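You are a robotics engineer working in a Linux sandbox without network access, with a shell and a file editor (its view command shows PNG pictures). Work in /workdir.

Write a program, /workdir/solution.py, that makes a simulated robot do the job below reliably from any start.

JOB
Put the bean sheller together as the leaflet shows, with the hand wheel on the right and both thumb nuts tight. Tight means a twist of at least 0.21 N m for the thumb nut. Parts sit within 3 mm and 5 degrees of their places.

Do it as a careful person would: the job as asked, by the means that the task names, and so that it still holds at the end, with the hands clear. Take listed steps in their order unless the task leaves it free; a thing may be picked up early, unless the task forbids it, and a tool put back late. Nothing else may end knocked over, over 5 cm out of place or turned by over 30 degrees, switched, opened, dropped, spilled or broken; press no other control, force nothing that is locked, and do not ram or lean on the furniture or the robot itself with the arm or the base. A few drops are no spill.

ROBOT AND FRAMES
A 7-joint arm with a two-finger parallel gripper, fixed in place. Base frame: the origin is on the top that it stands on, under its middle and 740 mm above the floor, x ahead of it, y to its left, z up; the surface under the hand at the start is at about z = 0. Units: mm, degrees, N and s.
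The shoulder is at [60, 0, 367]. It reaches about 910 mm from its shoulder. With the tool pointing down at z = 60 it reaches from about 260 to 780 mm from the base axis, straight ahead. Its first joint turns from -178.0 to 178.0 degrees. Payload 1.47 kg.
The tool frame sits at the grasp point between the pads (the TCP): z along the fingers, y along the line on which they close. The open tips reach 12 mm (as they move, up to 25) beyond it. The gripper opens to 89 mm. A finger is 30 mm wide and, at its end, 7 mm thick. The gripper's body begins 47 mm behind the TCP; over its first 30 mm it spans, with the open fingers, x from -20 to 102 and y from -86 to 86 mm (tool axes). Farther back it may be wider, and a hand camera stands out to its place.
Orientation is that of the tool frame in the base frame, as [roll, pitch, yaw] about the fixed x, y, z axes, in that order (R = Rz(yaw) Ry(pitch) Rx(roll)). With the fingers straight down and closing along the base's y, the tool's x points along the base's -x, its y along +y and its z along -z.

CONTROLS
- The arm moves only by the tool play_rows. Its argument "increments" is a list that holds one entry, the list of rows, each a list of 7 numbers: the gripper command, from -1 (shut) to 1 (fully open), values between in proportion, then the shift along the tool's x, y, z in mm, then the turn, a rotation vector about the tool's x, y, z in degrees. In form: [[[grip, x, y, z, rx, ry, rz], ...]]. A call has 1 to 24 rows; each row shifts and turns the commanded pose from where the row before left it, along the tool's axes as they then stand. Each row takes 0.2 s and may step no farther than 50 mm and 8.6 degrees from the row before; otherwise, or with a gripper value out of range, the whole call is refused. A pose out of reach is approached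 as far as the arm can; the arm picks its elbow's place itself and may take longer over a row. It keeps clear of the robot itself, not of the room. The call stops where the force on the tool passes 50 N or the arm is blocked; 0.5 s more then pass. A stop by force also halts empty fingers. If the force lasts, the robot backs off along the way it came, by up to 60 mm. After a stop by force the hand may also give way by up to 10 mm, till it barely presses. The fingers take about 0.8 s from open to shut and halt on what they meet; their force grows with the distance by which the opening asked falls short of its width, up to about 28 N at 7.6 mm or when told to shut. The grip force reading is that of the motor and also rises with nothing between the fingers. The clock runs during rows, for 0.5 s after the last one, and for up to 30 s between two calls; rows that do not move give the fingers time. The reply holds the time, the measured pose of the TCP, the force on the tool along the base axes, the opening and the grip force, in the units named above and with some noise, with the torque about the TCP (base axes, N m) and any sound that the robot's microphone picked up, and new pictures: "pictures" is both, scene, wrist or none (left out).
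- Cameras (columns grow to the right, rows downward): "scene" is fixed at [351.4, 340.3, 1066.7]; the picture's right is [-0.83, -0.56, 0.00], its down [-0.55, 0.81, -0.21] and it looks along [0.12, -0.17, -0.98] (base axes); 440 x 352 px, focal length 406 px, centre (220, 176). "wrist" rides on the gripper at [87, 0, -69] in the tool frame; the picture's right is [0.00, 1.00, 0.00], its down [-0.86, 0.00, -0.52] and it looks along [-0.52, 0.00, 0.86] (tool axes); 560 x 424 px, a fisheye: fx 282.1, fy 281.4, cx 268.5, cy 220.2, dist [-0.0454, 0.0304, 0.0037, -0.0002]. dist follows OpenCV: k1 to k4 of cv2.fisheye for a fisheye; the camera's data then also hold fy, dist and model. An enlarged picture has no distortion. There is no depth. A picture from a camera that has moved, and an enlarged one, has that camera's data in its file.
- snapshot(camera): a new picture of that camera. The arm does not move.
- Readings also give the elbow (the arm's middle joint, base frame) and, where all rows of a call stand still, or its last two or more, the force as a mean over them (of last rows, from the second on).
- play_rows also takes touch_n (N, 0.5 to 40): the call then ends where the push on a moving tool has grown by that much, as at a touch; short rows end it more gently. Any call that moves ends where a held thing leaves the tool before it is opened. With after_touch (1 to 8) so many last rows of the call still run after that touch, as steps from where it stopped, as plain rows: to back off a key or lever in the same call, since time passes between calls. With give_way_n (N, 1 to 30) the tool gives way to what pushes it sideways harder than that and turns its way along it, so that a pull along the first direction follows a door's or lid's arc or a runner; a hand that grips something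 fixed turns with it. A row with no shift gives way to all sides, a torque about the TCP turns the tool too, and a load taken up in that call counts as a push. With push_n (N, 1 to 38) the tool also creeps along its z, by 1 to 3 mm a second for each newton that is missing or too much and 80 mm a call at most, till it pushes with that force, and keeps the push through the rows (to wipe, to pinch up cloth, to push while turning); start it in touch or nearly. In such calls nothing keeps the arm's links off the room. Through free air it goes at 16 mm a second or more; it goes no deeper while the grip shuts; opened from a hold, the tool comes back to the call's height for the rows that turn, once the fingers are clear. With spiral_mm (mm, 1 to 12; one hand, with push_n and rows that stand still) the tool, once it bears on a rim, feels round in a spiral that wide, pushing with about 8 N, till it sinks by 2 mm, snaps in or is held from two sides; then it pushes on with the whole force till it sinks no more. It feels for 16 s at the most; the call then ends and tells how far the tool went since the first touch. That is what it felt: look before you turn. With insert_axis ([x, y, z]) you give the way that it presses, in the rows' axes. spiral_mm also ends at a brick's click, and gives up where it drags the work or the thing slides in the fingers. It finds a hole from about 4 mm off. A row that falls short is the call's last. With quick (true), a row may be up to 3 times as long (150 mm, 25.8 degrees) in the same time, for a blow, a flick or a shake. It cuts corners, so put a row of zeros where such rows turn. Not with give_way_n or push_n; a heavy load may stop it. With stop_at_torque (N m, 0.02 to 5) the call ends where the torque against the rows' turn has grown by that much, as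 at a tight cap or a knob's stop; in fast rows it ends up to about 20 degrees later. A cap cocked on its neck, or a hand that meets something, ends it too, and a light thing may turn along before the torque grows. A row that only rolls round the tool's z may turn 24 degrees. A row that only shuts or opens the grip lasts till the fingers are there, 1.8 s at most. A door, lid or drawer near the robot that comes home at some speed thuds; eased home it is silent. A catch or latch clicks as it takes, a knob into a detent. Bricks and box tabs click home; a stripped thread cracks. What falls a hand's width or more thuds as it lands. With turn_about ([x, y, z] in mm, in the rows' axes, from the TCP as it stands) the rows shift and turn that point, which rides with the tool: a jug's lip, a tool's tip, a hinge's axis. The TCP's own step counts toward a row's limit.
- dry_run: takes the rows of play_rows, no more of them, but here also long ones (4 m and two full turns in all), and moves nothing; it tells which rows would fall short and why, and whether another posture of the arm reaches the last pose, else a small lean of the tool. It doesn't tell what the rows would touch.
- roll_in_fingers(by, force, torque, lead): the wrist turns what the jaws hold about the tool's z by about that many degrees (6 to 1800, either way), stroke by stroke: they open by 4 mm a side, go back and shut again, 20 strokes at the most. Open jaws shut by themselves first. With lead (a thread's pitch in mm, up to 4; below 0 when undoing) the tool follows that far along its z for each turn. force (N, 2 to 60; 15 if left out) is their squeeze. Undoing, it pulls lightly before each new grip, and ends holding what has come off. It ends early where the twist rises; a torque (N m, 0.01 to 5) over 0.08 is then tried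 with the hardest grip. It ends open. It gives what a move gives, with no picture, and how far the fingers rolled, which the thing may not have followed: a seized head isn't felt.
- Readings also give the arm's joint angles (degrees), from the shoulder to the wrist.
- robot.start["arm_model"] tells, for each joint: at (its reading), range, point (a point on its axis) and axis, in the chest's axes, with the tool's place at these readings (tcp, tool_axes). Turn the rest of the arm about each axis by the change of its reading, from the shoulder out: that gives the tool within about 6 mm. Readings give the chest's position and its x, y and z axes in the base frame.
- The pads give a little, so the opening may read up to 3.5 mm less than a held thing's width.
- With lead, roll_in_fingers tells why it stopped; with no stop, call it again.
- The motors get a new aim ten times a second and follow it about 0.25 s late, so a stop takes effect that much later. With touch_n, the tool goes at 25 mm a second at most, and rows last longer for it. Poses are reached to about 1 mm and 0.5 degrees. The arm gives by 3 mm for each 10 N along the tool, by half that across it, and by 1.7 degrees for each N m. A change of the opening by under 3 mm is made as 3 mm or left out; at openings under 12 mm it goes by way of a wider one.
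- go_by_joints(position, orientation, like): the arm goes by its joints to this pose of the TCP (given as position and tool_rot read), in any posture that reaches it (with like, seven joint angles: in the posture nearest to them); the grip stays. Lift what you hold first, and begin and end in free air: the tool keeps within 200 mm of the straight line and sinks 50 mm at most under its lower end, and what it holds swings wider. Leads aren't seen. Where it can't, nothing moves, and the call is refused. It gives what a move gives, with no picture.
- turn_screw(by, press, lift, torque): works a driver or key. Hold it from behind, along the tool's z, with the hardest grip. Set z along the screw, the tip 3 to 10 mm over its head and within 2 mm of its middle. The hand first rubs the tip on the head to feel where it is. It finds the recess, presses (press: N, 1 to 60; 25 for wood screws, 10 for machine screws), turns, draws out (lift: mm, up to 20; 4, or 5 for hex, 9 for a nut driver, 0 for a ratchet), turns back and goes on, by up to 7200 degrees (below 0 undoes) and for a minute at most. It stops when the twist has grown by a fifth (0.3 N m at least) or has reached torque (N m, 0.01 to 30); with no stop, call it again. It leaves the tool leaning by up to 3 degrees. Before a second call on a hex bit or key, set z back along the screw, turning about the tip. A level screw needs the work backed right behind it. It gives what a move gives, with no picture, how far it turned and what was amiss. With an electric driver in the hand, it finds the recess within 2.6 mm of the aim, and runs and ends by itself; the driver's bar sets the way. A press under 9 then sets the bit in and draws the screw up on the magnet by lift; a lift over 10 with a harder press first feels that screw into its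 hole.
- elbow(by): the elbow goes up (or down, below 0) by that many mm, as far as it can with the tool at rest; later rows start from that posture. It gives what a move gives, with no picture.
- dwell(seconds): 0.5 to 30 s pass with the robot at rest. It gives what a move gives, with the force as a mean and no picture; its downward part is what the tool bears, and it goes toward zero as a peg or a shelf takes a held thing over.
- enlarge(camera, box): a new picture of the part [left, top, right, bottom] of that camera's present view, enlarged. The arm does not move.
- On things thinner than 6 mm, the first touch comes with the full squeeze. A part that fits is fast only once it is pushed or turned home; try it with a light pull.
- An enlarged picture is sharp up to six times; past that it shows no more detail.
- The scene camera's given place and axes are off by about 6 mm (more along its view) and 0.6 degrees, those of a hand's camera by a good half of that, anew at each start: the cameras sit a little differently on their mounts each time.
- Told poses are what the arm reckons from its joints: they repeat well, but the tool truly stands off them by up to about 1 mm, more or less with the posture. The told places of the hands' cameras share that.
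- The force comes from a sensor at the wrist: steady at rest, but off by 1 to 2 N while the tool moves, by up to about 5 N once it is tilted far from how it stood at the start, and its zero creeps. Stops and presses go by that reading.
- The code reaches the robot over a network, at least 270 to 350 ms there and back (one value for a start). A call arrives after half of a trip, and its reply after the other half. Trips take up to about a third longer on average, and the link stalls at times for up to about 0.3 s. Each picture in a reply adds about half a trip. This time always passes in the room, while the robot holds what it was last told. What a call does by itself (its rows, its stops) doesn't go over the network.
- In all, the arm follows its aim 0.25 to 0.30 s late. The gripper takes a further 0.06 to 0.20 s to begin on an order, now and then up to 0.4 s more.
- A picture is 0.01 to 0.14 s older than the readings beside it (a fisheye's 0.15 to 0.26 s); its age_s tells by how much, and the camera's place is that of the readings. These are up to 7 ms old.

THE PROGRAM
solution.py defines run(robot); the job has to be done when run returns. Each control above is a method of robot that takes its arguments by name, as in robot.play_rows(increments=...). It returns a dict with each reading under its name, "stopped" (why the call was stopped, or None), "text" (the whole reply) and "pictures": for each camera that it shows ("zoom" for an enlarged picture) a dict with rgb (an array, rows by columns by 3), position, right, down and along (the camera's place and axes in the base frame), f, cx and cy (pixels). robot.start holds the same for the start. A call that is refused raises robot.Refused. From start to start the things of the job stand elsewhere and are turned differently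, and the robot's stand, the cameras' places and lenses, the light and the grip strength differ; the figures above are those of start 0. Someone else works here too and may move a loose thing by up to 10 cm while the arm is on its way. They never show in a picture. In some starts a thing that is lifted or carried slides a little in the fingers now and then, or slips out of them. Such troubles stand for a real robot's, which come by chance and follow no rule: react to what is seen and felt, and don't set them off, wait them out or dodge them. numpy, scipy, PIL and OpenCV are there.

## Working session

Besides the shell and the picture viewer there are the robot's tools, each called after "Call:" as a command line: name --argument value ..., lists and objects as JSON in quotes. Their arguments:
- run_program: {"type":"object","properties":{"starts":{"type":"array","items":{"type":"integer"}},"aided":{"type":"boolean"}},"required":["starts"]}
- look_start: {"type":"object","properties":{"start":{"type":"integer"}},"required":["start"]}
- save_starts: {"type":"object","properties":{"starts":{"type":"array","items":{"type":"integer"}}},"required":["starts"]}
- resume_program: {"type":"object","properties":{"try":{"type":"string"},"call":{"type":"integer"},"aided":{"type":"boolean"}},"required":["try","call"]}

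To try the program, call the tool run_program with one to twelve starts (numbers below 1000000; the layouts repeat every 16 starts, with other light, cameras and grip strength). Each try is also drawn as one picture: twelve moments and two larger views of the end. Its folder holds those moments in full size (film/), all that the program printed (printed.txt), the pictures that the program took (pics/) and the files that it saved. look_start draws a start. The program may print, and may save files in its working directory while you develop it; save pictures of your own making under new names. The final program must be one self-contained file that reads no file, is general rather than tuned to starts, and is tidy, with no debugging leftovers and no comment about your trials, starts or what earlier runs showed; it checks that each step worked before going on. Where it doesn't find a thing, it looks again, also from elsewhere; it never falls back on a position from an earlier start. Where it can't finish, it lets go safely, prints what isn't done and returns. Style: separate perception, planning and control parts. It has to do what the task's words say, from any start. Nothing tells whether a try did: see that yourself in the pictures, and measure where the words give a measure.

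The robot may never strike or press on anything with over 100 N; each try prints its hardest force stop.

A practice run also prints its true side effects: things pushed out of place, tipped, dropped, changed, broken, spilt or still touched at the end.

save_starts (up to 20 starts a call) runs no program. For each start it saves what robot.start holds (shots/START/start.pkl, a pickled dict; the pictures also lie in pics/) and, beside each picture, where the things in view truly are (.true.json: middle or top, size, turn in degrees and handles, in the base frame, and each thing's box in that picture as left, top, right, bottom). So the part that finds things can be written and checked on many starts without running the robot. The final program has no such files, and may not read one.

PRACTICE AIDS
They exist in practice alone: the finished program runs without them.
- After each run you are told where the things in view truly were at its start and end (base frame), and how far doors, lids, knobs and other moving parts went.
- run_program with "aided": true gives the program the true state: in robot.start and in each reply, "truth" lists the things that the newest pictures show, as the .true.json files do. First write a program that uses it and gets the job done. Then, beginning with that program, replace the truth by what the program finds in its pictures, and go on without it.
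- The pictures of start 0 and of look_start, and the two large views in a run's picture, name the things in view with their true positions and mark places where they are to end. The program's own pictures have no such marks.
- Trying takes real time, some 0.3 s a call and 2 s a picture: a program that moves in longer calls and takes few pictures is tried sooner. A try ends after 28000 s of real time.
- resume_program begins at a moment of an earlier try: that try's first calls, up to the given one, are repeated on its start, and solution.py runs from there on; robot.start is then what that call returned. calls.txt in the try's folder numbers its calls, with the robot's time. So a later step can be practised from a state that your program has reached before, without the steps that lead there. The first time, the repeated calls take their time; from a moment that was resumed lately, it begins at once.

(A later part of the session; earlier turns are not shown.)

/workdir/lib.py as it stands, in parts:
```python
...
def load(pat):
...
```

```bash
cd /workdir && grep -E " pick|put_down" v/mock6.txt v/mock5.txt v/mock0.txt | sed 's/\. / /g; s/  */ /g' | cut -c1-170; python3 - <<'EOF'
import pickle,glob
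for n in range(16):
    S=pickle.load(open(glob.glob(f'/workdir/runs/01[14]_start{96+n}/shots.pkl')[0],'rb'))
    tr=list({(t['name'],tuple(t['centre'])):t for p in S for t in p.get('truth') or []}.values())
    print(n,[(t['name'].split()[-1],t['centre'][:2]) for t in tr if t['centre'][0]<200 and -200<t['centre'][1]<290 and t['name'].split()[-1] in('bearing','nut','chute','guard','roller','frame')])
EOF
```

```text
v/mock6.txt:#47 p12 pick [396 64 14.] lean 0 tilt 0 cost 0.0 spare 25 w 19.1 19.1 [ 11 -9 -0 154 0 35 -22.]
v/mock6.txt:#111 p21 pick [279 25 14.] lean 0 tilt 10 cost 0.2 spare 25 w 19.1 19.1 [ 12 -21 -4 163 -4 48 -6.]
v/mock6.txt:#173 p30 pick [ 185 -364 36.] lean 0 tilt 0 cost 0.2 spare 18 w 27.1 27.1 [ -72 -1 -0 144 0 37 -134.]
v/mock6.txt:#209 p38 pick [359 305 14.] lean 0 tilt 10 cost 1.3 spare 9 w 19.1 19.1 [ 26 6 12 137 14 38 77.]
v/mock6.txt:#268 p47 pick [200 139 14.] lean 0 tilt 0 cost 1.1 spare 21 w 34.2 34.2 [ 39 -45 7 179 7 46 14.]
v/mock6.txt:#278 p48 put_down [365 54 14.] lean 0 tilt 0
v/mock6.txt:#289 p50 pick [365 54 14.] lean 0 tilt 0 cost 0.1 spare 25 w 19.1 19.1 [ 10 -15 0 160 0 35 90.]
v/mock6.txt:#341 p59 pick [ 252 -391 36.] lean 0 tilt 0 cost 0.2 spare 23 w 27.1 27.1 [ -64 9 -0 135 0 36 -126.]
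v/mock6.txt:#376 p67 pick [307 211 36.] lean 0 tilt 0 cost 0.0 spare 25 w 60.2 60.2 [ 41 -18 0 155 0 43 -44.]
v/mock6.txt:#412 p75 pick [489 257 18.] lean 0 tilt 0 cost 0.3 spare 25 w 13.9 13.9 [ 31 18 -0 120 0 42 138.]
v/mock6.txt:#447 p83 pick [ 398 -166 9.] lean 0 tilt 0 cost 0.0 spare 15 w 27.9 27.9 [-26 -2 0 147 0 34 18.]
v/mock6.txt:#523 p93 pick [ 393 -417 9.] lean 0 tilt 0 cost 0.0 spare 25 w 27.9 27.9 [-51 23 0 113 0 44 6.]
v/mock5.txt:#48 p12 pick [461 26 14.] lean 0 tilt 20 cost 0.6 spare 25 w 19.1 19.1 [ 3 24 -1 109 2 67 3.]
v/mock5.txt:#112 p21 pick [640 245 14.] lean 0 tilt 0 cost 0.0 spare 25 w 19.1 19.1 [23 40 0 85 0 55 42.]
v/mock5.txt:#176 p30 pick [ 127 -178 22.] lean 8 tilt 20 cost 4.6 spare 1 w 27.1 27.1 [-51 -15 -4 158 -9 56 74.]
v/mock5.txt:#211 p38 pick [591 -17 14.] lean 0 tilt 20 cost 0.8 spare 25 w 19.1 19.1 [ 8 8 -10 145 -8 8 15.]
v/mock5.txt:#266 p47 pick [486 114 14.] lean 0 tilt 0 cost 0.1 spare 25 w 19.1 19.1 [ 15 8 0 134 0 38 -80.]
v/mock5.txt:#320 p56 pick [ 252 -222 36.] lean 0 tilt 0 cost 0.1 spare 23 w 27.1 27.1 [-49 -16 0 164 0 33 81.]
v/mock5.txt:#356 p64 pick [543 226 36.] lean 0 tilt 0 cost 0.0 spare 25 w 60.2 60.2 [ 25 19 0 111 0 50 53.]
v/mock5.txt:#393 p72 pick [788 12 18.] lean 0 tilt 10 cost 0.3 spare 21 w 13.9 13.9 [ 9 63 -6 45 -4 70 77.]
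v/mock5.txt:#430 p80 pick [ 382 -184 9.] lean 0 tilt 0 cost 0.0 spare 22 w 27.9 27.9 [-30 -3 0 149 0 34 -22.]
v/mock5.txt:#550 p90 pick [ 367 -357 9.] lean 0 tilt 0 cost 2.4 spare 4 w 27.9 27.9 [ -49 13 0 128 0 39 -117.]
v/mock0.txt:#47 p12 pick [665 284 14.] lean 0 tilt 0 cost 0.0 spare 18 w 19.1 19.1 [25 49 0 70 0 61 -8.]
v/mock0.txt:#110 p21 pick [429 160 14.] lean 0 tilt 0 cost 0.0 spare 15 w 19.1 19.1 [ 23 2 0 142 0 36 17.]
v/mock0.txt:#173 p30 pick [317 -58 36.] lean 0 tilt 0 cost 0.1 spare 18 w 27.1 27.1 [-14 -30 0 170 0 40 -32.]
v/mock0.txt:#207 p38 pick [589 334 14.] lean 0 tilt 0 cost 0.0 spare 25 w 19.1 19.1 [ 32 39 0 86 0 55 -28.]
v/mock0.txt:#263 p47 pick [695 324 14.] lean 0 tilt 0 cost 0.1 spare 25 w 19.1 19.1 [27 64 0 42 0 74 74.]
v/mock0.txt:#317 p56 pick [ 347 -124 36.] lean 0 tilt 0 cost 0.0 spare 23 w 27.1 27.1 [-23 -12 0 160 0 32 -41.]
v/mock0.txt:#352 p64 pick [572 457 36.] lean 0 tilt 0 cost 0.0 spare 25 w 60.2 60.2 [42 51 0 58 0 70 7.]
v/mock0.txt:#388 p72 pick [822 234 18.] lean 0 tilt 20 cost 0.7 spare 25 w 13.9 13.9 [ 10 52 5 69 9 42 -35.]
v/mock0.txt:#424 p80 pick [ 483 -226 9.] lean 0 tilt 0 cost 3.1 spare 2 w 27.9 27.9 [-28 15 0 126 0 40 -91.]
v/mock0.txt:#504 p90 pick [ 524 -281 9.] lean 0 tilt 15 cost 0.9 spare 20 w 27.9 27.9 [-48 18 10 125 19 30 107.]
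v/mock0.txt:#513 p91 put_down [ 366 -257 9.] lean 0 tilt 15
v/mock0.txt:#524 p93 pick [ 366 -257 9.] lean 0 tilt 0 cost 0.2 spare 25 w 27.9 27.9 [-40 2 -0 143 0 35 120.]
0 []
1 [('bearing', [147.0, 248.0]), ('bearing', [154.0, 94.0])]
2 [('roller', [190.0, -127.0])]
3 []
4 []
5 [('roller', [127.0, -178.0])]
6 []
7 []
8 [('roller', [190.0, -13.0])]
9 []
10 []
11 []
12 []
13 [('roller', [198.0, -102.0])]
14 []
15 []
```

```bash
cd /workdir && ls && wc -l src/*.py dev/*.py && cat src/00_head.py src/10_shapes.py src/15_parts.py
```

```text
b1.py
b2.py
build.py
c0.py
c1.py
c2.py
calls.pkl
d0.py
d1.py
d2.py
dev
dimfit.py
dimfit2.py
drops.pkl
ds.py
ed.py
k0.py
lg.sh
lib.py
log.txt
lst.py
mock.py
mont.py
o0.py
o1.py
o2.py
o3.py
old028
p1.py
p2.py
pics
pv.py
q.py
q2.py
q3.py
replay.py
rp.py
runs
s0.py
s1.py
shots
shots.pkl
solution.py
src
st.py
start0
states
states.pkl
t1.py
t2.py
t3.py
t4.py
t5.py
t6.py
v
v1.py
v2.py
v3.py
   176 src/00_head.py
   111 src/10_shapes.py
   203 src/15_parts.py
   214 src/20_vision.py
   110 src/22_fit.py
   311 src/24_chart.py
    85 src/40_kin.py
   356 src/42_plan.py
   212 src/50_arm.py
   189 src/55_scout.py
   295 src/60_job.py
    85 dev/base.py
     7 dev/bear.py
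    33 dev/ctl0.py
    36 dev/dropset.py
    20 dev/dump.py
    35 dev/e1.py
    30 dev/e2.py
    21 dev/e3.py
    23 dev/e4.py
    31 dev/e5.py
    35 dev/e6.py
    13 dev/e7.py
    18 dev/e8.py
     3 dev/few.py
   119 dev/job0.py
    41 dev/models0.py
     5 dev/surv.py
   123 dev/tap.py
    39 dev/truth.py
  2979 total
"""Assemble the bean sheller.

The file has five parts: geometry, the parts' shapes, perception, planning and
control; the job itself comes last. Units are mm, degrees and N, and a pose is
a 4 x 4 matrix in the base frame unless a name says otherwise.
"""
import copy
import itertools
from contextlib import suppress
from dataclasses import dataclass, field, replace
from functools import cached_property, lru_cache, partial

import cv2
import numpy as np
from scipy.spatial import ConvexHull
from scipy.spatial.transform import Rotation


# --------------------------------------------------------------------------
# Geometry
# --------------------------------------------------------------------------

X, Y, Z = np.eye(3)


def pose(position=(0, 0, 0), rotation=None):
    matrix = np.eye(4)
    matrix[:3, 3] = position
    if rotation is not None:
        matrix[:3, :3] = rotation
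    return matrix


def shift(x=0.0, y=0.0, z=0.0):
    return pose((x, y, z))


def turn(axis, degrees):
    """The pose that turns about a unit axis through the origin."""
    return pose(rotation=cv2.Rodrigues(np.radians(degrees) * np.asarray(axis, float))[0])


def twist(vector):
    """The pose for a small shift (mm) and rotation vector (radians)."""
    return pose(vector[:3], cv2.Rodrigues(np.array(vector[3:], float))[0])


def inverse(matrix):
    return pose(-matrix[:3, :3].T @ matrix[:3, 3], matrix[:3, :3].T)


def carry(matrix, points):
    return np.asarray(points, float) @ matrix[:3, :3].T + matrix[:3, 3]


def unit(vectors):
    return vectors / np.maximum(np.linalg.norm(vectors, axis=-1, keepdims=True), 1e-9)


def rotation_vector(matrix):
    return Rotation.from_matrix(matrix[:3, :3]).as_rotvec()


def angle_between(a, b):
    return float(np.degrees(np.arccos(np.clip(unit(a) @ unit(b), -1, 1))))


def heading(vector):
    return float(np.degrees(np.arctan2(vector[1], vector[0])))


def wrap(degrees):
    return (degrees + 180) % 360 - 180


def blend(start, end, share):
    """The pose that lies the given share of the way from start to end."""
    swing = rotation_vector(inverse(start) @ end) * share
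    return pose(start[:3, 3] + (end[:3, 3] - start[:3, 3]) * share,
                start[:3, :3] @ cv2.Rodrigues(swing)[0])


def box(x, y, z):
    return np.array(list(itertools.product(x, y, z)), float)


def prism(x, outline):
    """An outline in the y-z plane drawn out along x."""
    return np.array([(a, b, c) for a in x for b, c in outline], float)


def lathe(profile, axis, sides=32):
    """A round body about the x or z axis from (place along the axis, radius) pairs."""
    angles = np.arange(sides) * 2 * np.pi / sides
    points = np.array([(radius * np.cos(a), radius * np.sin(a), along)
                       for along, radius in profile for a in angles])
    return points[:, [2, 0, 1]] if axis == "x" else points


def circle(centre, radius):
    return lathe([(0, radius)], "z", 20) + centre


def surface_points(pieces, spacing):
    """Points strewn over the faces of convex pieces, their corners among them."""
    points = []
    for corners in pieces:
        for triangle in corners[ConvexHull(corners).simplices]:
            count = int(np.linalg.norm(triangle - np.roll(triangle, 1, 0), axis=1).max() / spacing) + 1
            shares = np.array([(i, j, count - i - j) for i in range(count + 1) for j in range(count + 1 - i)])
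            points.append(shares @ triangle / count)
    points = np.vstack(points)
    _, distinct = np.unique(np.round(points / spacing).astype(int), axis=0, return_index=True)
    return np.vstack([points[distinct]] + list(pieces))


class Shape:
    """A union of convex pieces, each of one colour, with lines drawn on it."""

    def __init__(self, pieces, marks=()):
        self.pieces = [corners for _, corners in pieces]
        self.colours = [colour for colour, _ in pieces]
        self.corners = np.vstack(self.pieces + list(marks))
        self.low, self.high = self.corners.min(0), self.corners.max(0)
        self.middle = (self.low + self.high) / 2
        self.radius = float(np.linalg.norm(self.corners - self.middle, axis=1).max())
        planes, self.first_plane, edges, normals, base = [], [], [], [], 0
        for corners in self.pieces:
            hull = ConvexHull(corners)
            self.first_plane.append(len(planes))
            _, distinct = np.unique(hull.equations.round(4) + 0.0, axis=0, return_index=True)
            planes.extend(hull.equations[distinct])
            for face, neighbours in enumerate(hull.neighbors):
                for corner, other in enumerate(neighbours):
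                    sides = hull.equations[[face, other], :3]
                    if face < other and sides[0] @ sides[1] < 0.9999:
                        edges.append(base + np.delete(hull.simplices[face], corner))
                        normals.append(sides)
            base += len(corners)
        self.drawn = np.arange(len(edges) + sum(map(len, marks))) >= len(edges)
        for loop in marks:
            edges.extend(base + np.array([i, (i + 1) % len(loop)]) for i in range(len(loop)))
            normals.extend([(Z, Z)] * len(loop))
            base += len(loop)
        self.planes, self.edges, self.edge_normals = map(np.array, (planes, edges, normals))
        self.sharp = np.einsum("ij,ij->i", *self.edge_normals.transpose(1, 0, 2)) < 0.8

    @cached_property
    def skin(self):
        return surface_points(self.pieces, 6)

    @cached_property
    def wires(self):
        """Points along the lines between each piece's corners, for a lens that bends them."""
        shares = np.linspace(0, 1, 7)[:, None, None, None]
        return [corners if len(corners) > 16 else (corners * shares + corners[:, None] * (1 - shares)).reshape(-1, 3)
                for corners in self.pieces]

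    def lowest(self, place):
        return float(carry(place, self.corners)[:, 2].min())

    def cast(self, origin, rays):
        """How far along each ray the shape is met (inf for a miss), and the normal there."""
        slope = rays @ self.planes[:, :3].T
        height = self.planes[:, :3] @ origin + self.planes[:, 3]
        reach = -height / np.where(np.abs(slope) < 1e-12, 1e-12, slope)
        entries = np.where(slope < 0, reach, -np.inf)
        enter = np.maximum.reduceat(entries, self.first_plane, axis=1)
        leave = np.minimum.reduceat(np.where(slope < 0, np.inf, reach), self.first_plane, axis=1)
        depth = np.where((enter < leave) & (enter > 0), enter, np.inf).min(1)
        return depth, self.planes[np.abs(entries - np.nan_to_num(depth, posinf=0)[:, None]).argmin(1), :3]

    def distance(self, points):
        """A lower bound of each point's distance from the shape; below 0 inside."""
        heights = points @ self.planes[:, :3].T + self.planes[:, 3]
        return np.maximum.reduceat(heights, self.first_plane, axis=1).min(1)


# --------------------------------------------------------------------------
# The shapes of the parts and of the robot
# --------------------------------------------------------------------------

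# In the frame's own axes x runs along the rollers to the hand wheel, y to the back.
BASE_TOP, SOCKET_FLOOR, SLOT_FLOOR, POST_TOP, NUT_FLOOR, STUD_TOP = 13.1, 14.0, 43.8, 101.2, 113.0, 125.0
POST_X, SLOT_Y, STUD_Y, SOCKET_Y = 60.5, 10.2, 30.0, -30.1
BEARING_HEIGHT, SHAFT_HEIGHT = 28.0, 19.0
GUARD_TOP, GUARD_HOLE_Y = 13.7, 17.1


def frame_shape():
    pieces = [("green", box((-95, 95), (-60, 60), (0, BASE_TOP)))]
    for side in (-1, 1):
        x = (side * POST_X - 4.9, side * POST_X + 4.9)
        pieces.append(("green", box(x, (SLOT_Y - 25.1, SLOT_Y + 25.1), (BASE_TOP, SLOT_FLOOR))))
        for way in (-1, 1):
            post = [(12.5, SLOT_FLOOR), (25.1, SLOT_FLOOR), (25.1, POST_TOP), (14.5, POST_TOP), (12.5, POST_TOP - 3)]
            pieces.append(("green", prism(x, [(SLOT_Y + way * y, z) for y, z in post])))
        stud = lathe([(POST_TOP, 3), (STUD_TOP - 1, 3), (STUD_TOP, 2)], "z", 12)
        pieces.append(("steel", stud + (side * POST_X, STUD_Y, 0)))
        pieces.append(("green", box((side * 29, side * 34), (SOCKET_Y - 17, SOCKET_Y + 17), (BASE_TOP, 26.6))))
        pieces.append(("green", box((-29, 29), (SOCKET_Y + side * 12, SOCKET_Y + side * 17), (BASE_TOP, 26.6))))
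    label = box((-89.9, -43.3), (-52.3, -36.2), (BASE_TOP,))[[0, 1, 3, 2]]
    return Shape(pieces, [label])


def bearing_shape():
    pieces = []
    for x, wide, foot in (((-9.55, -5.6), 17.1, 12.5), ((5.6, 9.55), 17.1, 12.5), ((-5.6, 5.6), 12.05, 11.7)):
        pieces.append(("brass", prism(x, [(-foot, 0), (foot, 0), (wide, 14), (-wide, 14)])))
        for way in (-1, 1):
            ear = [(5.5, 14), (wide, 14), (wide, BEARING_HEIGHT), (7, BEARING_HEIGHT), (5.5, BEARING_HEIGHT - 2)]
            pieces.append(("brass", prism(x, [(way * y, z) for y, z in ear])))
    return Shape(pieces)


def roller_shape(colour, wheel):
    pieces = [("steel", lathe([(-72, 5), (74 if wheel else 72, 5)], "x", 12)),
              (colour, lathe([(-50, 11.6), (-48, 13.55), (48, 13.55), (50, 11.6)], "x", 24))]
    if wheel:
        pieces.append(("black", lathe([(74, 29.5), (76.4, 31.9), (85.6, 31.9), (88, 29.5)], "x")))
    return Shape(pieces)


def chute_shape():
    pieces = [box((-28, 28), (-11.1, 11.1), (0, 13.6)), box((-19.7, 19.7), (-6.1, 6.1), (13.6, 58)),
              box((-30.1, 30.1), (-22.1, 22.1), (58, 61))]
    pieces += [box((side * 26.2, side * 30.1), (-22.1, 22.1), (61, 73)) for side in (-1, 1)]
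    return Shape([("grey", piece) for piece in pieces])


def guard_shape():
    pieces = [box((-72, 72), (-27.5, 27.5), (7, GUARD_TOP)), box((-27.6, 27.6), (-9.6, 4.6), (GUARD_TOP, 36))]
    pieces += [box((side * 50.8, side * 70), (-26, 26), (0, 7)) for side in (-1, 1)]
    holes = [circle((side * POST_X, GUARD_HOLE_Y, GUARD_TOP), 3.7) for side in (-1, 1)]
    return Shape([("green", piece) for piece in pieces], holes)


def nut_shape():
    return Shape([("black", lathe([(5.8, 13.95), (18, 13.95)], "z")), ("black", lathe([(0, 8), (5.8, 8)], "z", 20))],
                 [circle((0, 0, 18), 3.4)])


def rest_shape():
    pieces = [box((-70, 70), (-62, 62), (0, 4))]
    for side in (-1, 1):
        x = (side * 53, side * 63)
        pieces.append(box(x, (-54, 54), (4, 31)))
        pieces += [box(x, (y - 3, y + 3), (31, 39)) for y in (-45.5, -26.5, 26.5, 45.5)]
    return Shape([("brown", piece) for piece in pieces])


def leaflet_shape():
    return Shape([("white", prism((-210, 210), [(-96.5, 2), (-94, 0), (57, 263), (54.5, 265)])),
                  ("white", box((-210, 210), (-96.5, 96.5), (0, 3)))])


def tip_reach(opening):
    """How far the finger tips stand beyond the TCP; the linkage swings them forward as they close."""
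    return float(np.sqrt(54.7 ** 2 - (opening / 2 - 7.5) ** 2) - 29.2)


def finger_pieces(opening):
    half, tip = opening / 2, tip_reach(opening)
    link = [(half + 6, tip - 42), (half + 16, tip - 38), (half + 36, tip - 58), (min(half + 52, 87), tip - 70),
            (min(half + 52, 87), tip - 82), (50, -92), (12, -47)]
    pieces = []
    for side in (-1, 1):
        pieces += [box((-15.5, 15.5), (side * half, side * (half + 7)), (tip - 42, tip)),
                   box((-8.5, 8.5), (side * (half + 7), side * (half + 13.5)), (tip - 45, tip - 9)),
                   prism((-15, 15), [(side * y, z) for y, z in link])]
    return pieces


@lru_cache(maxsize=None)
def hand_shape(opening):
    return Shape([("black", piece) for piece in finger_pieces(opening) + [HAND_BODY]])


HAND_BODY = np.vstack([box((-22, 22), (-51, 51), (-47,)), box((-37, 37), (-51, 51), (-130, -150))])
HAND_FITTINGS = [box((-59, -30), (-19, 19), (-122, -82)), box((72, 114), (-20, 20), (-106, -62)),
                 np.vstack([box((30,), (-8, 8), (-136, -112)), box((80,), (-8, 8), (-106, -84))]),
                 lathe([(-290, 48), (-150, 48)], "z", 12)]
STAND = Shape([("black", box((-139, 139), (-137, 214), (68, 101))),
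               ("grey", lathe([(0, 125), (68, 125)], "z", 16)),
               ("black", lathe([(101, 48), (1100, 48)], "z", 12) + (-100, 165, 0))])
ARM_BASE = Shape([("white", lathe([(101, 68), (430, 68)], "z", 16) + (60, 0, 0))])
ROBOT_BASE = [(STAND, np.eye(4)), (ARM_BASE, np.eye(4))]


# --------------------------------------------------------------------------
# The parts: how they lie, how they can be held and where they belong
# --------------------------------------------------------------------------

@dataclass(eq=False)
class Grip:
    """The tool's pose in a part's frame. Only a grip that `fits` serves to build the part in."""
    tool: np.ndarray
    width: float
    cost: float
    fits: bool

    @property
    def opening(self):
        """The least opening at which the fingers are clear of the part."""
        return self.width + 7


def grips_about(centre, closing, width, depths, leans=(-60, -45, -30, -20, -10, 0, 10, 20, 30, 45, 60), cost=0.0):
    """Grips that close along one axis, from above or leaning, with the tips this far past the centre."""
    down = unit(closing * closing[2] - Z) if abs(closing[2]) < 0.99 else X
    upright = pose(rotation=np.array([np.cross(closing, down), closing, down]).T)
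    return [Grip(pose(centre) @ upright @ turn(Y, lean) @ turn(Z, flip) @ shift(z=depth - tip_reach(width)),
                 width, cost + 0.6 * rank, True)
            for rank, depth in enumerate(depths) for lean in leans for flip in (0, 180)]


def grips_round(centre, closing, width, depths=(4, -1, -5)):
    """Grips from all round one axis, also with a corner of the pads, to pick a fallen part up."""
    return [Grip(grip.tool @ shift(aside), width, grip.cost + 1.5 + abs(aside) / 9, False)
            for grip in grips_about(centre, closing, width, depths, range(-180, 180, 15)) for aside in (0, -9, 9)]


def attitudes(pitches, spin=0):
    """Rotations that sample how a part may lean, if it looks alike again after `spin` degrees about its z."""
    return [turn(Y, pitch) @ turn(Z, yaw) for pitch in pitches
            for yaw in np.linspace(0, spin, max(int(spin / 22 * np.sin(np.radians(pitch))), 1), endpoint=False)]


@dataclass(eq=False)
class Kind:
    """A sort of thing. It is `alike` under some rotations, may have any of the `tumbled` attitudes after
    a fall, and stays put on the table in the `resting` ones, of which the first is the upright one."""
    name: str
    shape: Shape
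    colour: str
    grips: list = field(default_factory=list)
    alike: list = field(default_factory=lambda: [np.eye(4)])
    tumbled: list = field(default_factory=list)
    resting: list = field(default_factory=lambda: [np.eye(4)])
    cradled: list = field(default_factory=list)

    def angle_apart(self, one, other):
        """The least turn, in degrees, between two poses of the part."""
        trace = max(np.sum(one[:3, :3] * (other @ same)[:3, :3]) for same in self.alike)
        return np.degrees(np.arccos(np.clip((trace - 1) / 2, -1, 1)))

    def turned(self, place, axis, degrees):
        """A pose turned about an axis of the base through the part's middle."""
        middle = carry(place, self.shape.middle)
        return pose(middle) @ turn(axis, degrees) @ pose(-middle) @ place

    def lying(self, attitude):
        """The pose on the table, with its middle over the origin, for a rotation of the shape."""
        middle = carry(attitude, self.shape.middle)
        return shift(-middle[0], -middle[1], -self.shape.lowest(attitude)) @ attitude


def roller_kind(name, colour, wheel):
    grips = []
    for roll in (0, -20, 20, -40, 40):
        closing = turn(X, roll)[:3, 1]
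        for x in (18, 0, -18):
            grips += grips_about((x, 0, 0), closing, 27.1, (7, 2), cost=abs(x - 18 * wheel) / 12)
        for x in (-38, 38):
            grips += [replace(grip, fits=False) for grip in grips_about((x, 0, 0), closing, 27.1, (7, 2), cost=5)]
    ends = (0,) if wheel else (0, 180)
    alike = [turn(X, roll) @ turn(Z, end) for end in ends for roll in (0, -20, 20, -40, 40)]
    return Kind(name, roller_shape(colour, wheel), colour, grips, alike, attitudes(range(-90, 91, 15)),
                [turn(Y, -8.4 * wheel)], [shift(z=36)])


def nut_grips():
    """Only a grip along its axis fits, since the wrist has to turn it."""
    grips = []
    for closing in (turn(Z, yaw)[:3, 0] for yaw in range(0, 180, 30)):
        grips += grips_about((0, 0, 12), closing, 27.9, (5, -1), (0,)) + grips_round((0, 0, 12), closing, 27.9, (5, 0))
    return grips


END_FOR_END = [np.eye(4), turn(Z, 180)]
ALL_PITCHES = np.arange(0, 181, 22.5)
FRAME = Kind("frame", frame_shape(), "green")
REST = Kind("roller rest", rest_shape(), "brown", alike=END_FOR_END)
LEAFLET = Kind("leaflet", leaflet_shape(), "white")
BEARING = Kind("bearing", bearing_shape(), "brass",
               grips_about((0, 0, 20), X, 19.1, (4, 0)) + grips_round((0, 0, 15), X, 19.1)
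               + grips_round((0, 0, 19), Y, 34.2) + grips_round((0, 0, 14), Z, 28),
               END_FOR_END, attitudes(ALL_PITCHES, 180), [np.eye(4), turn(X, 68), turn(Y, 90), turn(X, 180)])
DRIVE_ROLLER = roller_kind("drive roller", "black", wheel=True)
PRESSURE_ROLLER = roller_kind("pressure roller", "cream", wheel=False)
CHUTE = Kind("chute", chute_shape(), "grey",
             grips_about((0, 0, 66), X, 60.2, (7,)) + grips_round((0, 0, 64), X, 60.2, (7, 0))
             + grips_round((0, 0, 36), X, 39.4, (4,)) + grips_round((0, 0, 36), Y, 12.2, (4,))
             + grips_round((0, 0, 7), X, 56, (4,)) + grips_round((0, 0, 66), Y, 44.2, (0, -15)),
             END_FOR_END, attitudes(ALL_PITCHES, 180), [np.eye(4), turn(X, 79.3), turn(Y, 87.9), turn(X, 180)])
GUARD = Kind("guard", guard_shape(), "green",
             grips_about((0, -2.5, 27), Y, 13.9, (9, 3, -1))
             + grips_about((0, -2.5, 27), X, 55.8, (9, 3, -1), cost=0.5)
             + [grip for x in (-48, 0, 48) for grip in grips_round((x, 0, 10), Y, 55, (4,))],
             tumbled=attitudes(ALL_PITCHES, 360))
NUT = Kind("thumb nut", nut_shape(), "black", nut_grips(), [turn(Z, yaw) for yaw in range(0, 360, 30)],
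           attitudes(range(0, 181, 15)), [np.eye(4), turn(X, 90), turn(X, 180)])


@dataclass(eq=False)
class Seat:
    """Where a part belongs in the frame, and heights over that: where it starts to enter, under which it
    has surely entered, and to which the hand must be able to bring it, leaning no more than `steepest`."""
    name: str
    kind: Kind
    place: np.ndarray
    entry: float
    entered: float = 2.0
    release: float = 0.0
    steepest: float = 50.0


def bearing_seats(name, floor):
    entry = POST_TOP - floor
    return [Seat(f"{side} {name} bearing", BEARING, shift(x, SLOT_Y, floor), entry, entry - 7, entry - 19, 25.0)
            for side, x in (("left", -POST_X), ("right", POST_X))]


def roller_seat(kind, floor):
    return Seat(kind.name, kind, shift(0, SLOT_Y, floor + SHAFT_HEIGHT), 23.0, 3.0)


UPPER_FLOOR = SLOT_FLOOR + BEARING_HEIGHT
SEATS = [*bearing_seats("lower", SLOT_FLOOR), roller_seat(DRIVE_ROLLER, SLOT_FLOOR),
         *bearing_seats("upper", UPPER_FLOOR), roller_seat(PRESSURE_ROLLER, UPPER_FLOOR),
         Seat("chute", CHUTE, shift(0, SOCKET_Y, SOCKET_FLOOR), 13.0),
         Seat("guard", GUARD, shift(0, STUD_Y - GUARD_HOLE_Y, POST_TOP), STUD_TOP - POST_TOP),
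         *[Seat(f"{side} thumb nut", NUT, shift(x, STUD_Y, NUT_FLOOR), STUD_TOP - NUT_FLOOR, 9.0)
           for side, x in (("left", -POST_X), ("right", POST_X))]]


@dataclass(eq=False)
class Thing:
    kind: Kind
    place: np.ndarray

    @property
    def middle(self):
        return carry(self.place, self.kind.shape.middle)

    @property
    def body(self):
        return self.kind.shape, self.place


@dataclass
class Load:
    """A part in the fingers, with its pose in the tool's frame."""
    kind: Kind
    place: np.ndarray
    grip: Grip


@dataclass
class World:
    """What is known: loose things, built-in parts, other clutter, the table, the walls and what the hand holds."""
    things: list = field(default_factory=list)
    built: dict = field(default_factory=dict)
    clutter: list = field(default_factory=list)
    table_edges: list = field(default_factory=list)
    walls: list = field(default_factory=list)
    load: Load = None

    def of_kind(self, kind):
        return [thing for thing in self.things if thing.kind is kind]

    @property
    def frame(self):
        return self.of_kind(FRAME)[0]

    def riders(self, frame, without=None):
        """Shapes and poses of the built-in parts, for a pose of the frame."""
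        return [(seat.kind.shape, frame @ place) for seat, place in self.built.items() if seat is not without]

    def built_bodies(self, without=None):
        return self.riders(self.frame.place, without) if self.built else []

    def lacking(self, kind):
        """How many things of a kind are still to be found."""
        wanted = sum(seat.kind is kind and seat not in self.built for seat in SEATS) if kind.grips else 1
        return wanted - len(self.of_kind(kind)) - bool(self.load and self.load.kind is kind)

    def bodies(self, without=None):
        """Shapes and poses of all things and built-in parts, but for one thing or the part in one seat."""
        return [thing.body for thing in self.things if thing is not without] + self.built_bodies(without)
```

```bash
cd /workdir && cat src/20_vision.py src/22_fit.py
```

```text
# --------------------------------------------------------------------------
# Perception: pictures and edge fitting
# --------------------------------------------------------------------------

class Camera:
    """A camera's lens and told pose; `mount` corrects the latter."""

    def __init__(self, picture, mount=None):
        axes = np.array([picture["right"], picture["down"], picture["along"]], float).T
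        self.told = pose(picture["position"], Rotation.from_matrix(axes).as_matrix())
        self.mount = np.eye(4) if mount is None else mount
        self.focal = np.array([picture["f"], picture.get("fy", picture["f"])], float)
        self.centre = np.array([picture["cx"], picture["cy"]], float) - 0.5
        self.fisheye = picture["dist"] if picture.get("model") == "fisheye" else None
        self.size = np.array(picture["rgb"].shape[1::-1])

    @property
    def camera(self):
        return self.told @ self.mount

    def _bend(self, angle):
        return angle * (1 + sum(k * angle ** (2 * i + 2) for i, k in enumerate(self.fisheye)))

    def project(self, points):
        local = carry(inverse(self.camera), points)
        if self.fisheye is None:
            flat = local[..., :2] / np.maximum(local[..., 2:], 1e-3)
        else:
            off_axis = np.maximum(np.linalg.norm(local[..., :2], axis=-1, keepdims=True), 1e-9)
            flat = local[..., :2] / off_axis * self._bend(np.arctan2(off_axis, local[..., 2:]))
        return flat * self.focal + self.centre

    def rays(self, pixels):
        flat = (np.asarray(pixels, float) - self.centre) / self.focal
        if self.fisheye is None:
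            local = unit(np.concatenate([flat, np.ones_like(flat[..., :1])], -1))
        else:
            angles = np.linspace(0, 1.6, 400)
            angle = np.interp(np.linalg.norm(flat, axis=-1, keepdims=True), self._bend(angles), angles)
            local = np.concatenate([unit(flat) * np.sin(angle), np.cos(angle)], -1)
        return local @ self.camera[:3, :3].T

    def on_level(self, pixels, height):
        """Where the pixels' rays meet the level plane at that height."""
        eye, rays = self.camera[:3, 3], self.rays(pixels)
        return eye + rays * ((height - eye[2]) / np.minimum(rays[..., 2:], -1e-3))

    def shows(self, pixels, border=0):
        return ((pixels >= border) & (pixels <= self.size - 1 - border)).all(-1)

    def pixels_per_mm(self, point):
        return self.focal[0] / np.linalg.norm(point - self.camera[:3, 3])

    def resized(self, factor):
        """The same camera with fewer or more pixels."""
        other = copy.copy(self)
        other.size = np.round(self.size * factor).astype(int)
        factors = other.size / self.size
        other.focal, other.centre = self.focal * factors, (self.centre + 0.5) * factors - 0.5
        return other


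class View(Camera):
    """A picture with its camera, and the (shape, pose) pairs of the hand that block the view."""

    def __init__(self, picture, mount=None, hidden_by=()):
        super().__init__(picture, mount)
        self.rgb = picture["rgb"]
        self.hidden_by = list(hidden_by)
        self.smooth = cv2.GaussianBlur(self.rgb.astype(np.float32), (0, 0), 0.9)
        self.edge_fields = {}

    def sample(self, pixels, image=None):
        pixels = pixels.astype(np.float32)
        return cv2.remap(self.smooth if image is None else image, pixels[..., 0], pixels[..., 1],
                         cv2.INTER_LINEAR, borderMode=cv2.BORDER_REPLICATE)

    @cached_property
    def outside(self):
        """The pixels beyond the rim of the fisheye's round picture."""
        rows, columns = np.indices(self.rgb.shape[:2])
        return (np.hypot(columns - self.centre[0], rows - self.centre[1]) > 1.03 * self.focal[0]) & (self.fisheye is not None)

    def edge_field(self, slack):
        slack = 1.5 * 1.4 ** max(round(np.log(slack / 1.5) / np.log(1.4)), 0)
        if slack not in self.edge_fields:
            self.edge_fields[slack] = EdgeField(self, slack)
        return self.edge_fields[slack]


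def depth_along(bodies, eye, rays):
    """The nearest hit of each ray on any of the (shape, pose) pairs."""
    depth = np.full(len(rays), np.inf)
    for shape, place in bodies:
        towards = carry(place, shape.middle) - eye
        near = np.linalg.norm(np.cross(rays, towards), axis=1) < shape.radius
        if near.any():
            hits, _ = shape.cast(carry(inverse(place), eye), rays[near] @ place[:3, :3])
            depth[near] = np.minimum(depth[near], hits)
    return depth


@dataclass
class Outline:
    """Points on the edges that a shape should show in a view, in the shape's frame."""
    points: np.ndarray
    tangents: np.ndarray
    contour: np.ndarray
    edge: np.ndarray
    share: np.ndarray


def outline(shape, place, view, others=(), spacing=7.0):
    eye = carry(inverse(place), view.camera[:3, 3])
    start, end = shape.corners[shape.edges[:, 0]], shape.corners[shape.edges[:, 1]]
    facing = np.einsum("ijk,ik->ij", shape.edge_normals, eye - start) > 0
    wanted = (facing[:, 0] != facing[:, 1]) | (facing.all(1) & (shape.sharp | shape.drawn))
    lengths = np.linalg.norm(np.cross(end - start, unit(start - eye)), axis=1) * wanted
    scale = view.pixels_per_mm(carry(place, shape.middle))
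    ends = np.cumsum(lengths)
    marks = np.arange(0.37, ends[-1], max(spacing / scale, ends[-1] / 1500))
    edge = np.searchsorted(ends, marks)
    share = 1 - (ends[edge] - marks) / lengths[edge]
    points = start[edge] + (end - start)[edge] * share[:, None]
    tangents = unit(end - start)[edge]
    keep = view.shows(view.project(carry(place, points)), 4)
    points, tangents, edge, share = points[keep], tangents[keep], edge[keep], share[keep]

    distance = np.linalg.norm(points - eye, axis=1)
    across = unit(np.cross(tangents, points - eye)) * 0.08
    left, left_normal = shape.cast(eye, unit(points + across - eye))
    right, right_normal = shape.cast(eye, unit(points - across - eye))
    with np.errstate(invalid="ignore"):
        step = np.abs(left - right) > 2.0
    crease = np.einsum("ij,ij->i", left_normal, right_normal) < 0.8
    keep = (np.maximum(left, right) > distance - 0.4) & (step | crease | shape.drawn[edge])
    covered = depth_along(list(others) + view.hidden_by, view.camera[:3, 3],
                          unit(points - eye) @ place[:3, :3].T)
    keep &= covered > distance - 0.5
    contour = np.isinf(np.maximum(left, right))
    return Outline(points[keep], tangents[keep], contour[keep], edge[keep], share[keep])


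class EdgeMatch:
    """The picture's edges that lie near an outline, searched across each of its points."""
    KEPT = 3
    LEAST_CONTRAST = 0.011

    def __init__(self, view, lines, place, reach):
        self.view, self.lines = view, lines
        points = carry(place, lines.points)
        self.origin = view.project(points)
        along = unit(view.project(points + 0.1 * lines.tangents @ place[:3, :3].T) - self.origin)
        self.normal = along[:, ::-1] * (1, -1)
        steps = np.arange(-np.ceil(reach) - 2, np.ceil(reach) + 2.1)
        grid = self.origin[:, None] + self.normal[:, None] * steps[:, None]
        profile = sum(view.sample(grid + along[:, None] * slide) for slide in (-3, -1.5, 0, 1.5, 3)) / 5
        slope = np.linalg.norm(profile[:, 2:] - profile[:, :-2], axis=2) / 2
        level = np.linalg.norm(profile[:, 1:-1], axis=2)[:, 1:-1] + 60
        before, here, after = slope[:, :-2], slope[:, 1:-1], slope[:, 2:]
        contrast = np.where((here >= before) & (here > after), here / level, 0)
        offsets = steps[2:-2] + 0.5 * (before - after) / np.minimum(before - 2 * here + after, -1e-6)
        best = np.argsort(-contrast, axis=1)[:, :self.KEPT]
        self.offsets = np.take_along_axis(offsets, best, 1)
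        contrast = np.take_along_axis(contrast, best, 1)
        self.strength = np.where(contrast > self.LEAST_CONTRAST,
                                 np.minimum(contrast / 0.04, 1) * np.sqrt(contrast / (contrast[:, :1] + 1e-9)), 0)

    def residuals(self, place, spread):
        """Each point's miss in pixels and its weight; spread is the miss still expected."""
        moved = np.einsum("ij,ij->i", self.view.project(carry(place, self.lines.points)) - self.origin,
                          self.normal)
        misses = self.offsets - moved[:, None]
        weights = self.strength * np.exp(-0.5 * (misses / spread) ** 2)
        pick = weights.argmax(1)[:, None]
        return np.take_along_axis(misses, pick, 1)[:, 0], np.take_along_axis(weights, pick, 1)[:, 0]

    def gradient(self, place):
        """How each point's pixel moves across its edge per mm that it shifts in the base frame."""
        points = carry(place, self.lines.points)
        here = self.view.project(points)
        return np.stack([np.einsum("ij,ij->i", self.view.project(points + 0.01 * axis) - here, self.normal)
                         for axis in np.eye(3)], 1) / 0.01


class EdgeField:
    """How well each place of a picture suits an edge of each direction, within `slack` pixels."""
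    DIRECTIONS = 8

    def __init__(self, view, slack):
        self.view = view
        self.shrink = min(1.0, 1.5 / slack)
        small = cv2.resize(view.smooth, None, fx=self.shrink, fy=self.shrink, interpolation=cv2.INTER_AREA)
        level = np.linalg.norm(small, axis=2) + 60
        along_x, along_y = (cv2.Sobel(small, -1, *order) / 8 for order in ((1, 0), (0, 1)))
        whole = (along_x ** 2 + along_y ** 2).sum(2) + 1e-6
        maps = []
        for angle in np.arange(self.DIRECTIONS) * np.pi / self.DIRECTIONS:
            power = ((np.cos(angle) * along_x + np.sin(angle) * along_y) ** 2).sum(2)
            contrast = np.sqrt(power) / level
            suits = (contrast ** 2 / (contrast ** 2 + 0.025 ** 2) * (power / whole) ** 3).astype(np.float32)
            maps.append(cv2.GaussianBlur(suits, (0, 0), 0.6 * slack * self.shrink))
        self.maps = np.array(maps)

    def scores(self, lines, place, shifts):
        """The mean suit of an outline for each of several small shifts from a pose."""
        points = carry(place, lines.points)
        along = self.view.project(points + 0.1 * lines.tangents @ place[:3, :3].T) - self.view.project(points)
        direction = np.round(np.arctan2(along[:, 0], -along[:, 1]) / np.pi * self.DIRECTIONS).astype(int)
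        pixels = self.view.project(points + shifts[:, None])
        cells = np.clip(((pixels + 0.5) * self.shrink).astype(int), 0, np.array(self.maps.shape[:0:-1]) - 1)
        return self.maps[direction % self.DIRECTIONS, cells[..., 1], cells[..., 0]].mean(1)


# --------------------------------------------------------------------------
# Perception: the pose of a known shape
# --------------------------------------------------------------------------

@dataclass
class Leeway:
    """How far a pose may be off, along and about given axes; their z is the normal of its plane of play."""
    shifts: tuple
    turns: tuple
    axes: np.ndarray = field(default_factory=lambda: np.eye(3))

    def stiffness(self):
        both = np.kron(np.eye(2), self.axes)
        return both @ np.diag(np.r_[self.shifts, np.radians(self.turns)] ** -2.0) @ both.T


CONVINCING = 0.45  # the share of a shape's edges that a picture has to bear out
ON_TABLE = Leeway((5, 5, 0.3), (0.1, 0.1, 5))
ANYHOW = Leeway((5, 5, 5), (3, 3, 3))


@dataclass
class Fit:
    """A fitted pose, the share of its edges that the pictures bear out, and what they tell of it."""
    place: np.ndarray
    support: float = 0.0
    information: np.ndarray = None


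def nudged(place, pivot, step):
    return pose(pivot) @ twist(step) @ pose(-pivot) @ place


def offset_between(start, end, pivot):
    change = end @ inverse(start)
    return np.r_[carry(change, pivot) - pivot, rotation_vector(change)]


def search(shape, place, view, others, reach, swing, axes=np.eye(3)):
    """The pose within reach (mm) and swing (degrees) in a plane whose outline suits the picture best."""
    pivot = carry(place, shape.middle)
    scale = view.pixels_per_mm(pivot)
    while True:
        step = reach / 6
        lines = outline(shape, place, view, others, spacing=max(6, shape.radius * scale / 18))
        if len(lines.points) < 10:
            return place
        count = int(min(np.radians(swing) * 0.7 * shape.radius / step + 0.9, 10))
        turned = [nudged(place, pivot, np.r_[0, 0, 0, axes[:, 2] * np.radians(swing) * i / max(count, 1)])
                  for i in range(-count, count + 1)]
        shifts = box(range(-6, 7), range(-6, 7), (0,)) * step @ axes.T
        scores = np.array([view.edge_field(step * scale).scores(lines, option, shifts) for option in turned])
        best_turn, best_shift = np.unravel_index(scores.argmax(), scores.shape)
        place = pose(shifts[best_shift]) @ turned[best_turn]
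        if step < 1 or step * scale < 2:
            return place
        reach, swing = 1.5 * step, 1.5 * swing / max(count, 1)


def refine(shape, start, views, others, leeway, slacks=(1.4, 0.7, 0.4)):
    """Pull a shape's outline on to the edges that lie within ever less slack (mm), against the leeway."""
    place, pivot, stiffness = start, carry(start, shape.middle), leeway.stiffness()
    for slack in slacks:
        matches = []
        for view in views:
            lines, scale = outline(shape, place, view, others), view.pixels_per_mm(pivot)
            if len(lines.points) >= 10:
                matches.append((EdgeMatch(view, lines, place, 1.5 * slack * scale + 2), scale))
        if not matches:
            return Fit(start)
        for _ in range(4):
            information, pull, borne_out = np.zeros((6, 6)), np.zeros(6), []
            for match, scale in matches:
                misses, weights = match.residuals(place, max(0.7 * slack * scale, 1.0))
                borne_out.append(weights)
                gradient = match.gradient(place)
                rows = np.c_[gradient, np.cross(carry(place, match.lines.points) - pivot, gradient)]
                weights = weights / max(0.2 * scale, 0.7) ** 2 / max(len(weights) / 100, 2)
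                information += rows.T @ (rows * weights[:, None])
                pull += rows.T @ (weights * misses)
            pull -= stiffness @ offset_between(start, place, pivot)
            place = nudged(place, pivot, np.linalg.solve(information + stiffness, pull))
    return Fit(place, float(np.concatenate(borne_out).mean()), information)


def calibrate(shape, place, views):
    """The camera's true seat on the hand, and the pose of a thing on the table seen from several sides."""
    mount = np.eye(4)
    posture_error = np.linalg.inv(Leeway((0.4, 0.4, 0.4), (0.06, 0.06, 0.06)).stiffness())
    for reach in (9, 2):
        pivot = carry(place, shape.middle)
        information, pull = np.zeros((12, 12)), np.zeros(12)
        information[:6, :6] = Leeway((4, 4, 4), (0.4, 0.4, 0.4)).stiffness()
        pull[:6] = -information[:6, :6] @ offset_between(np.eye(4), mount, np.zeros(3))
        information[6:, 6:] = Leeway((20, 20, 0.01), (0.01, 0.01, 20)).stiffness()
        for view in views:
            view.mount = mount
            fit = refine(shape, search(shape, place, view, (), reach, 2), [view], (), ANYHOW)
            if fit.support < 0.3:
                continue
            weight = np.linalg.inv(np.linalg.inv(fit.information + ANYHOW.stiffness()) + posture_error)
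            axes, arm = view.camera[:3, :3], pivot - view.camera[:3, 3]
            rows = np.c_[np.block([[axes, np.cross(axes.T, arm).T], [np.zeros((3, 3)), axes]]), -np.eye(6)]
            information += rows.T @ weight @ rows
            pull -= rows.T @ weight @ offset_between(place, fit.place, pivot)
        step = np.linalg.solve(information, pull)
        mount, place = mount @ twist(step[:6]), nudged(place, pivot, step[6:])
    return mount, place
```

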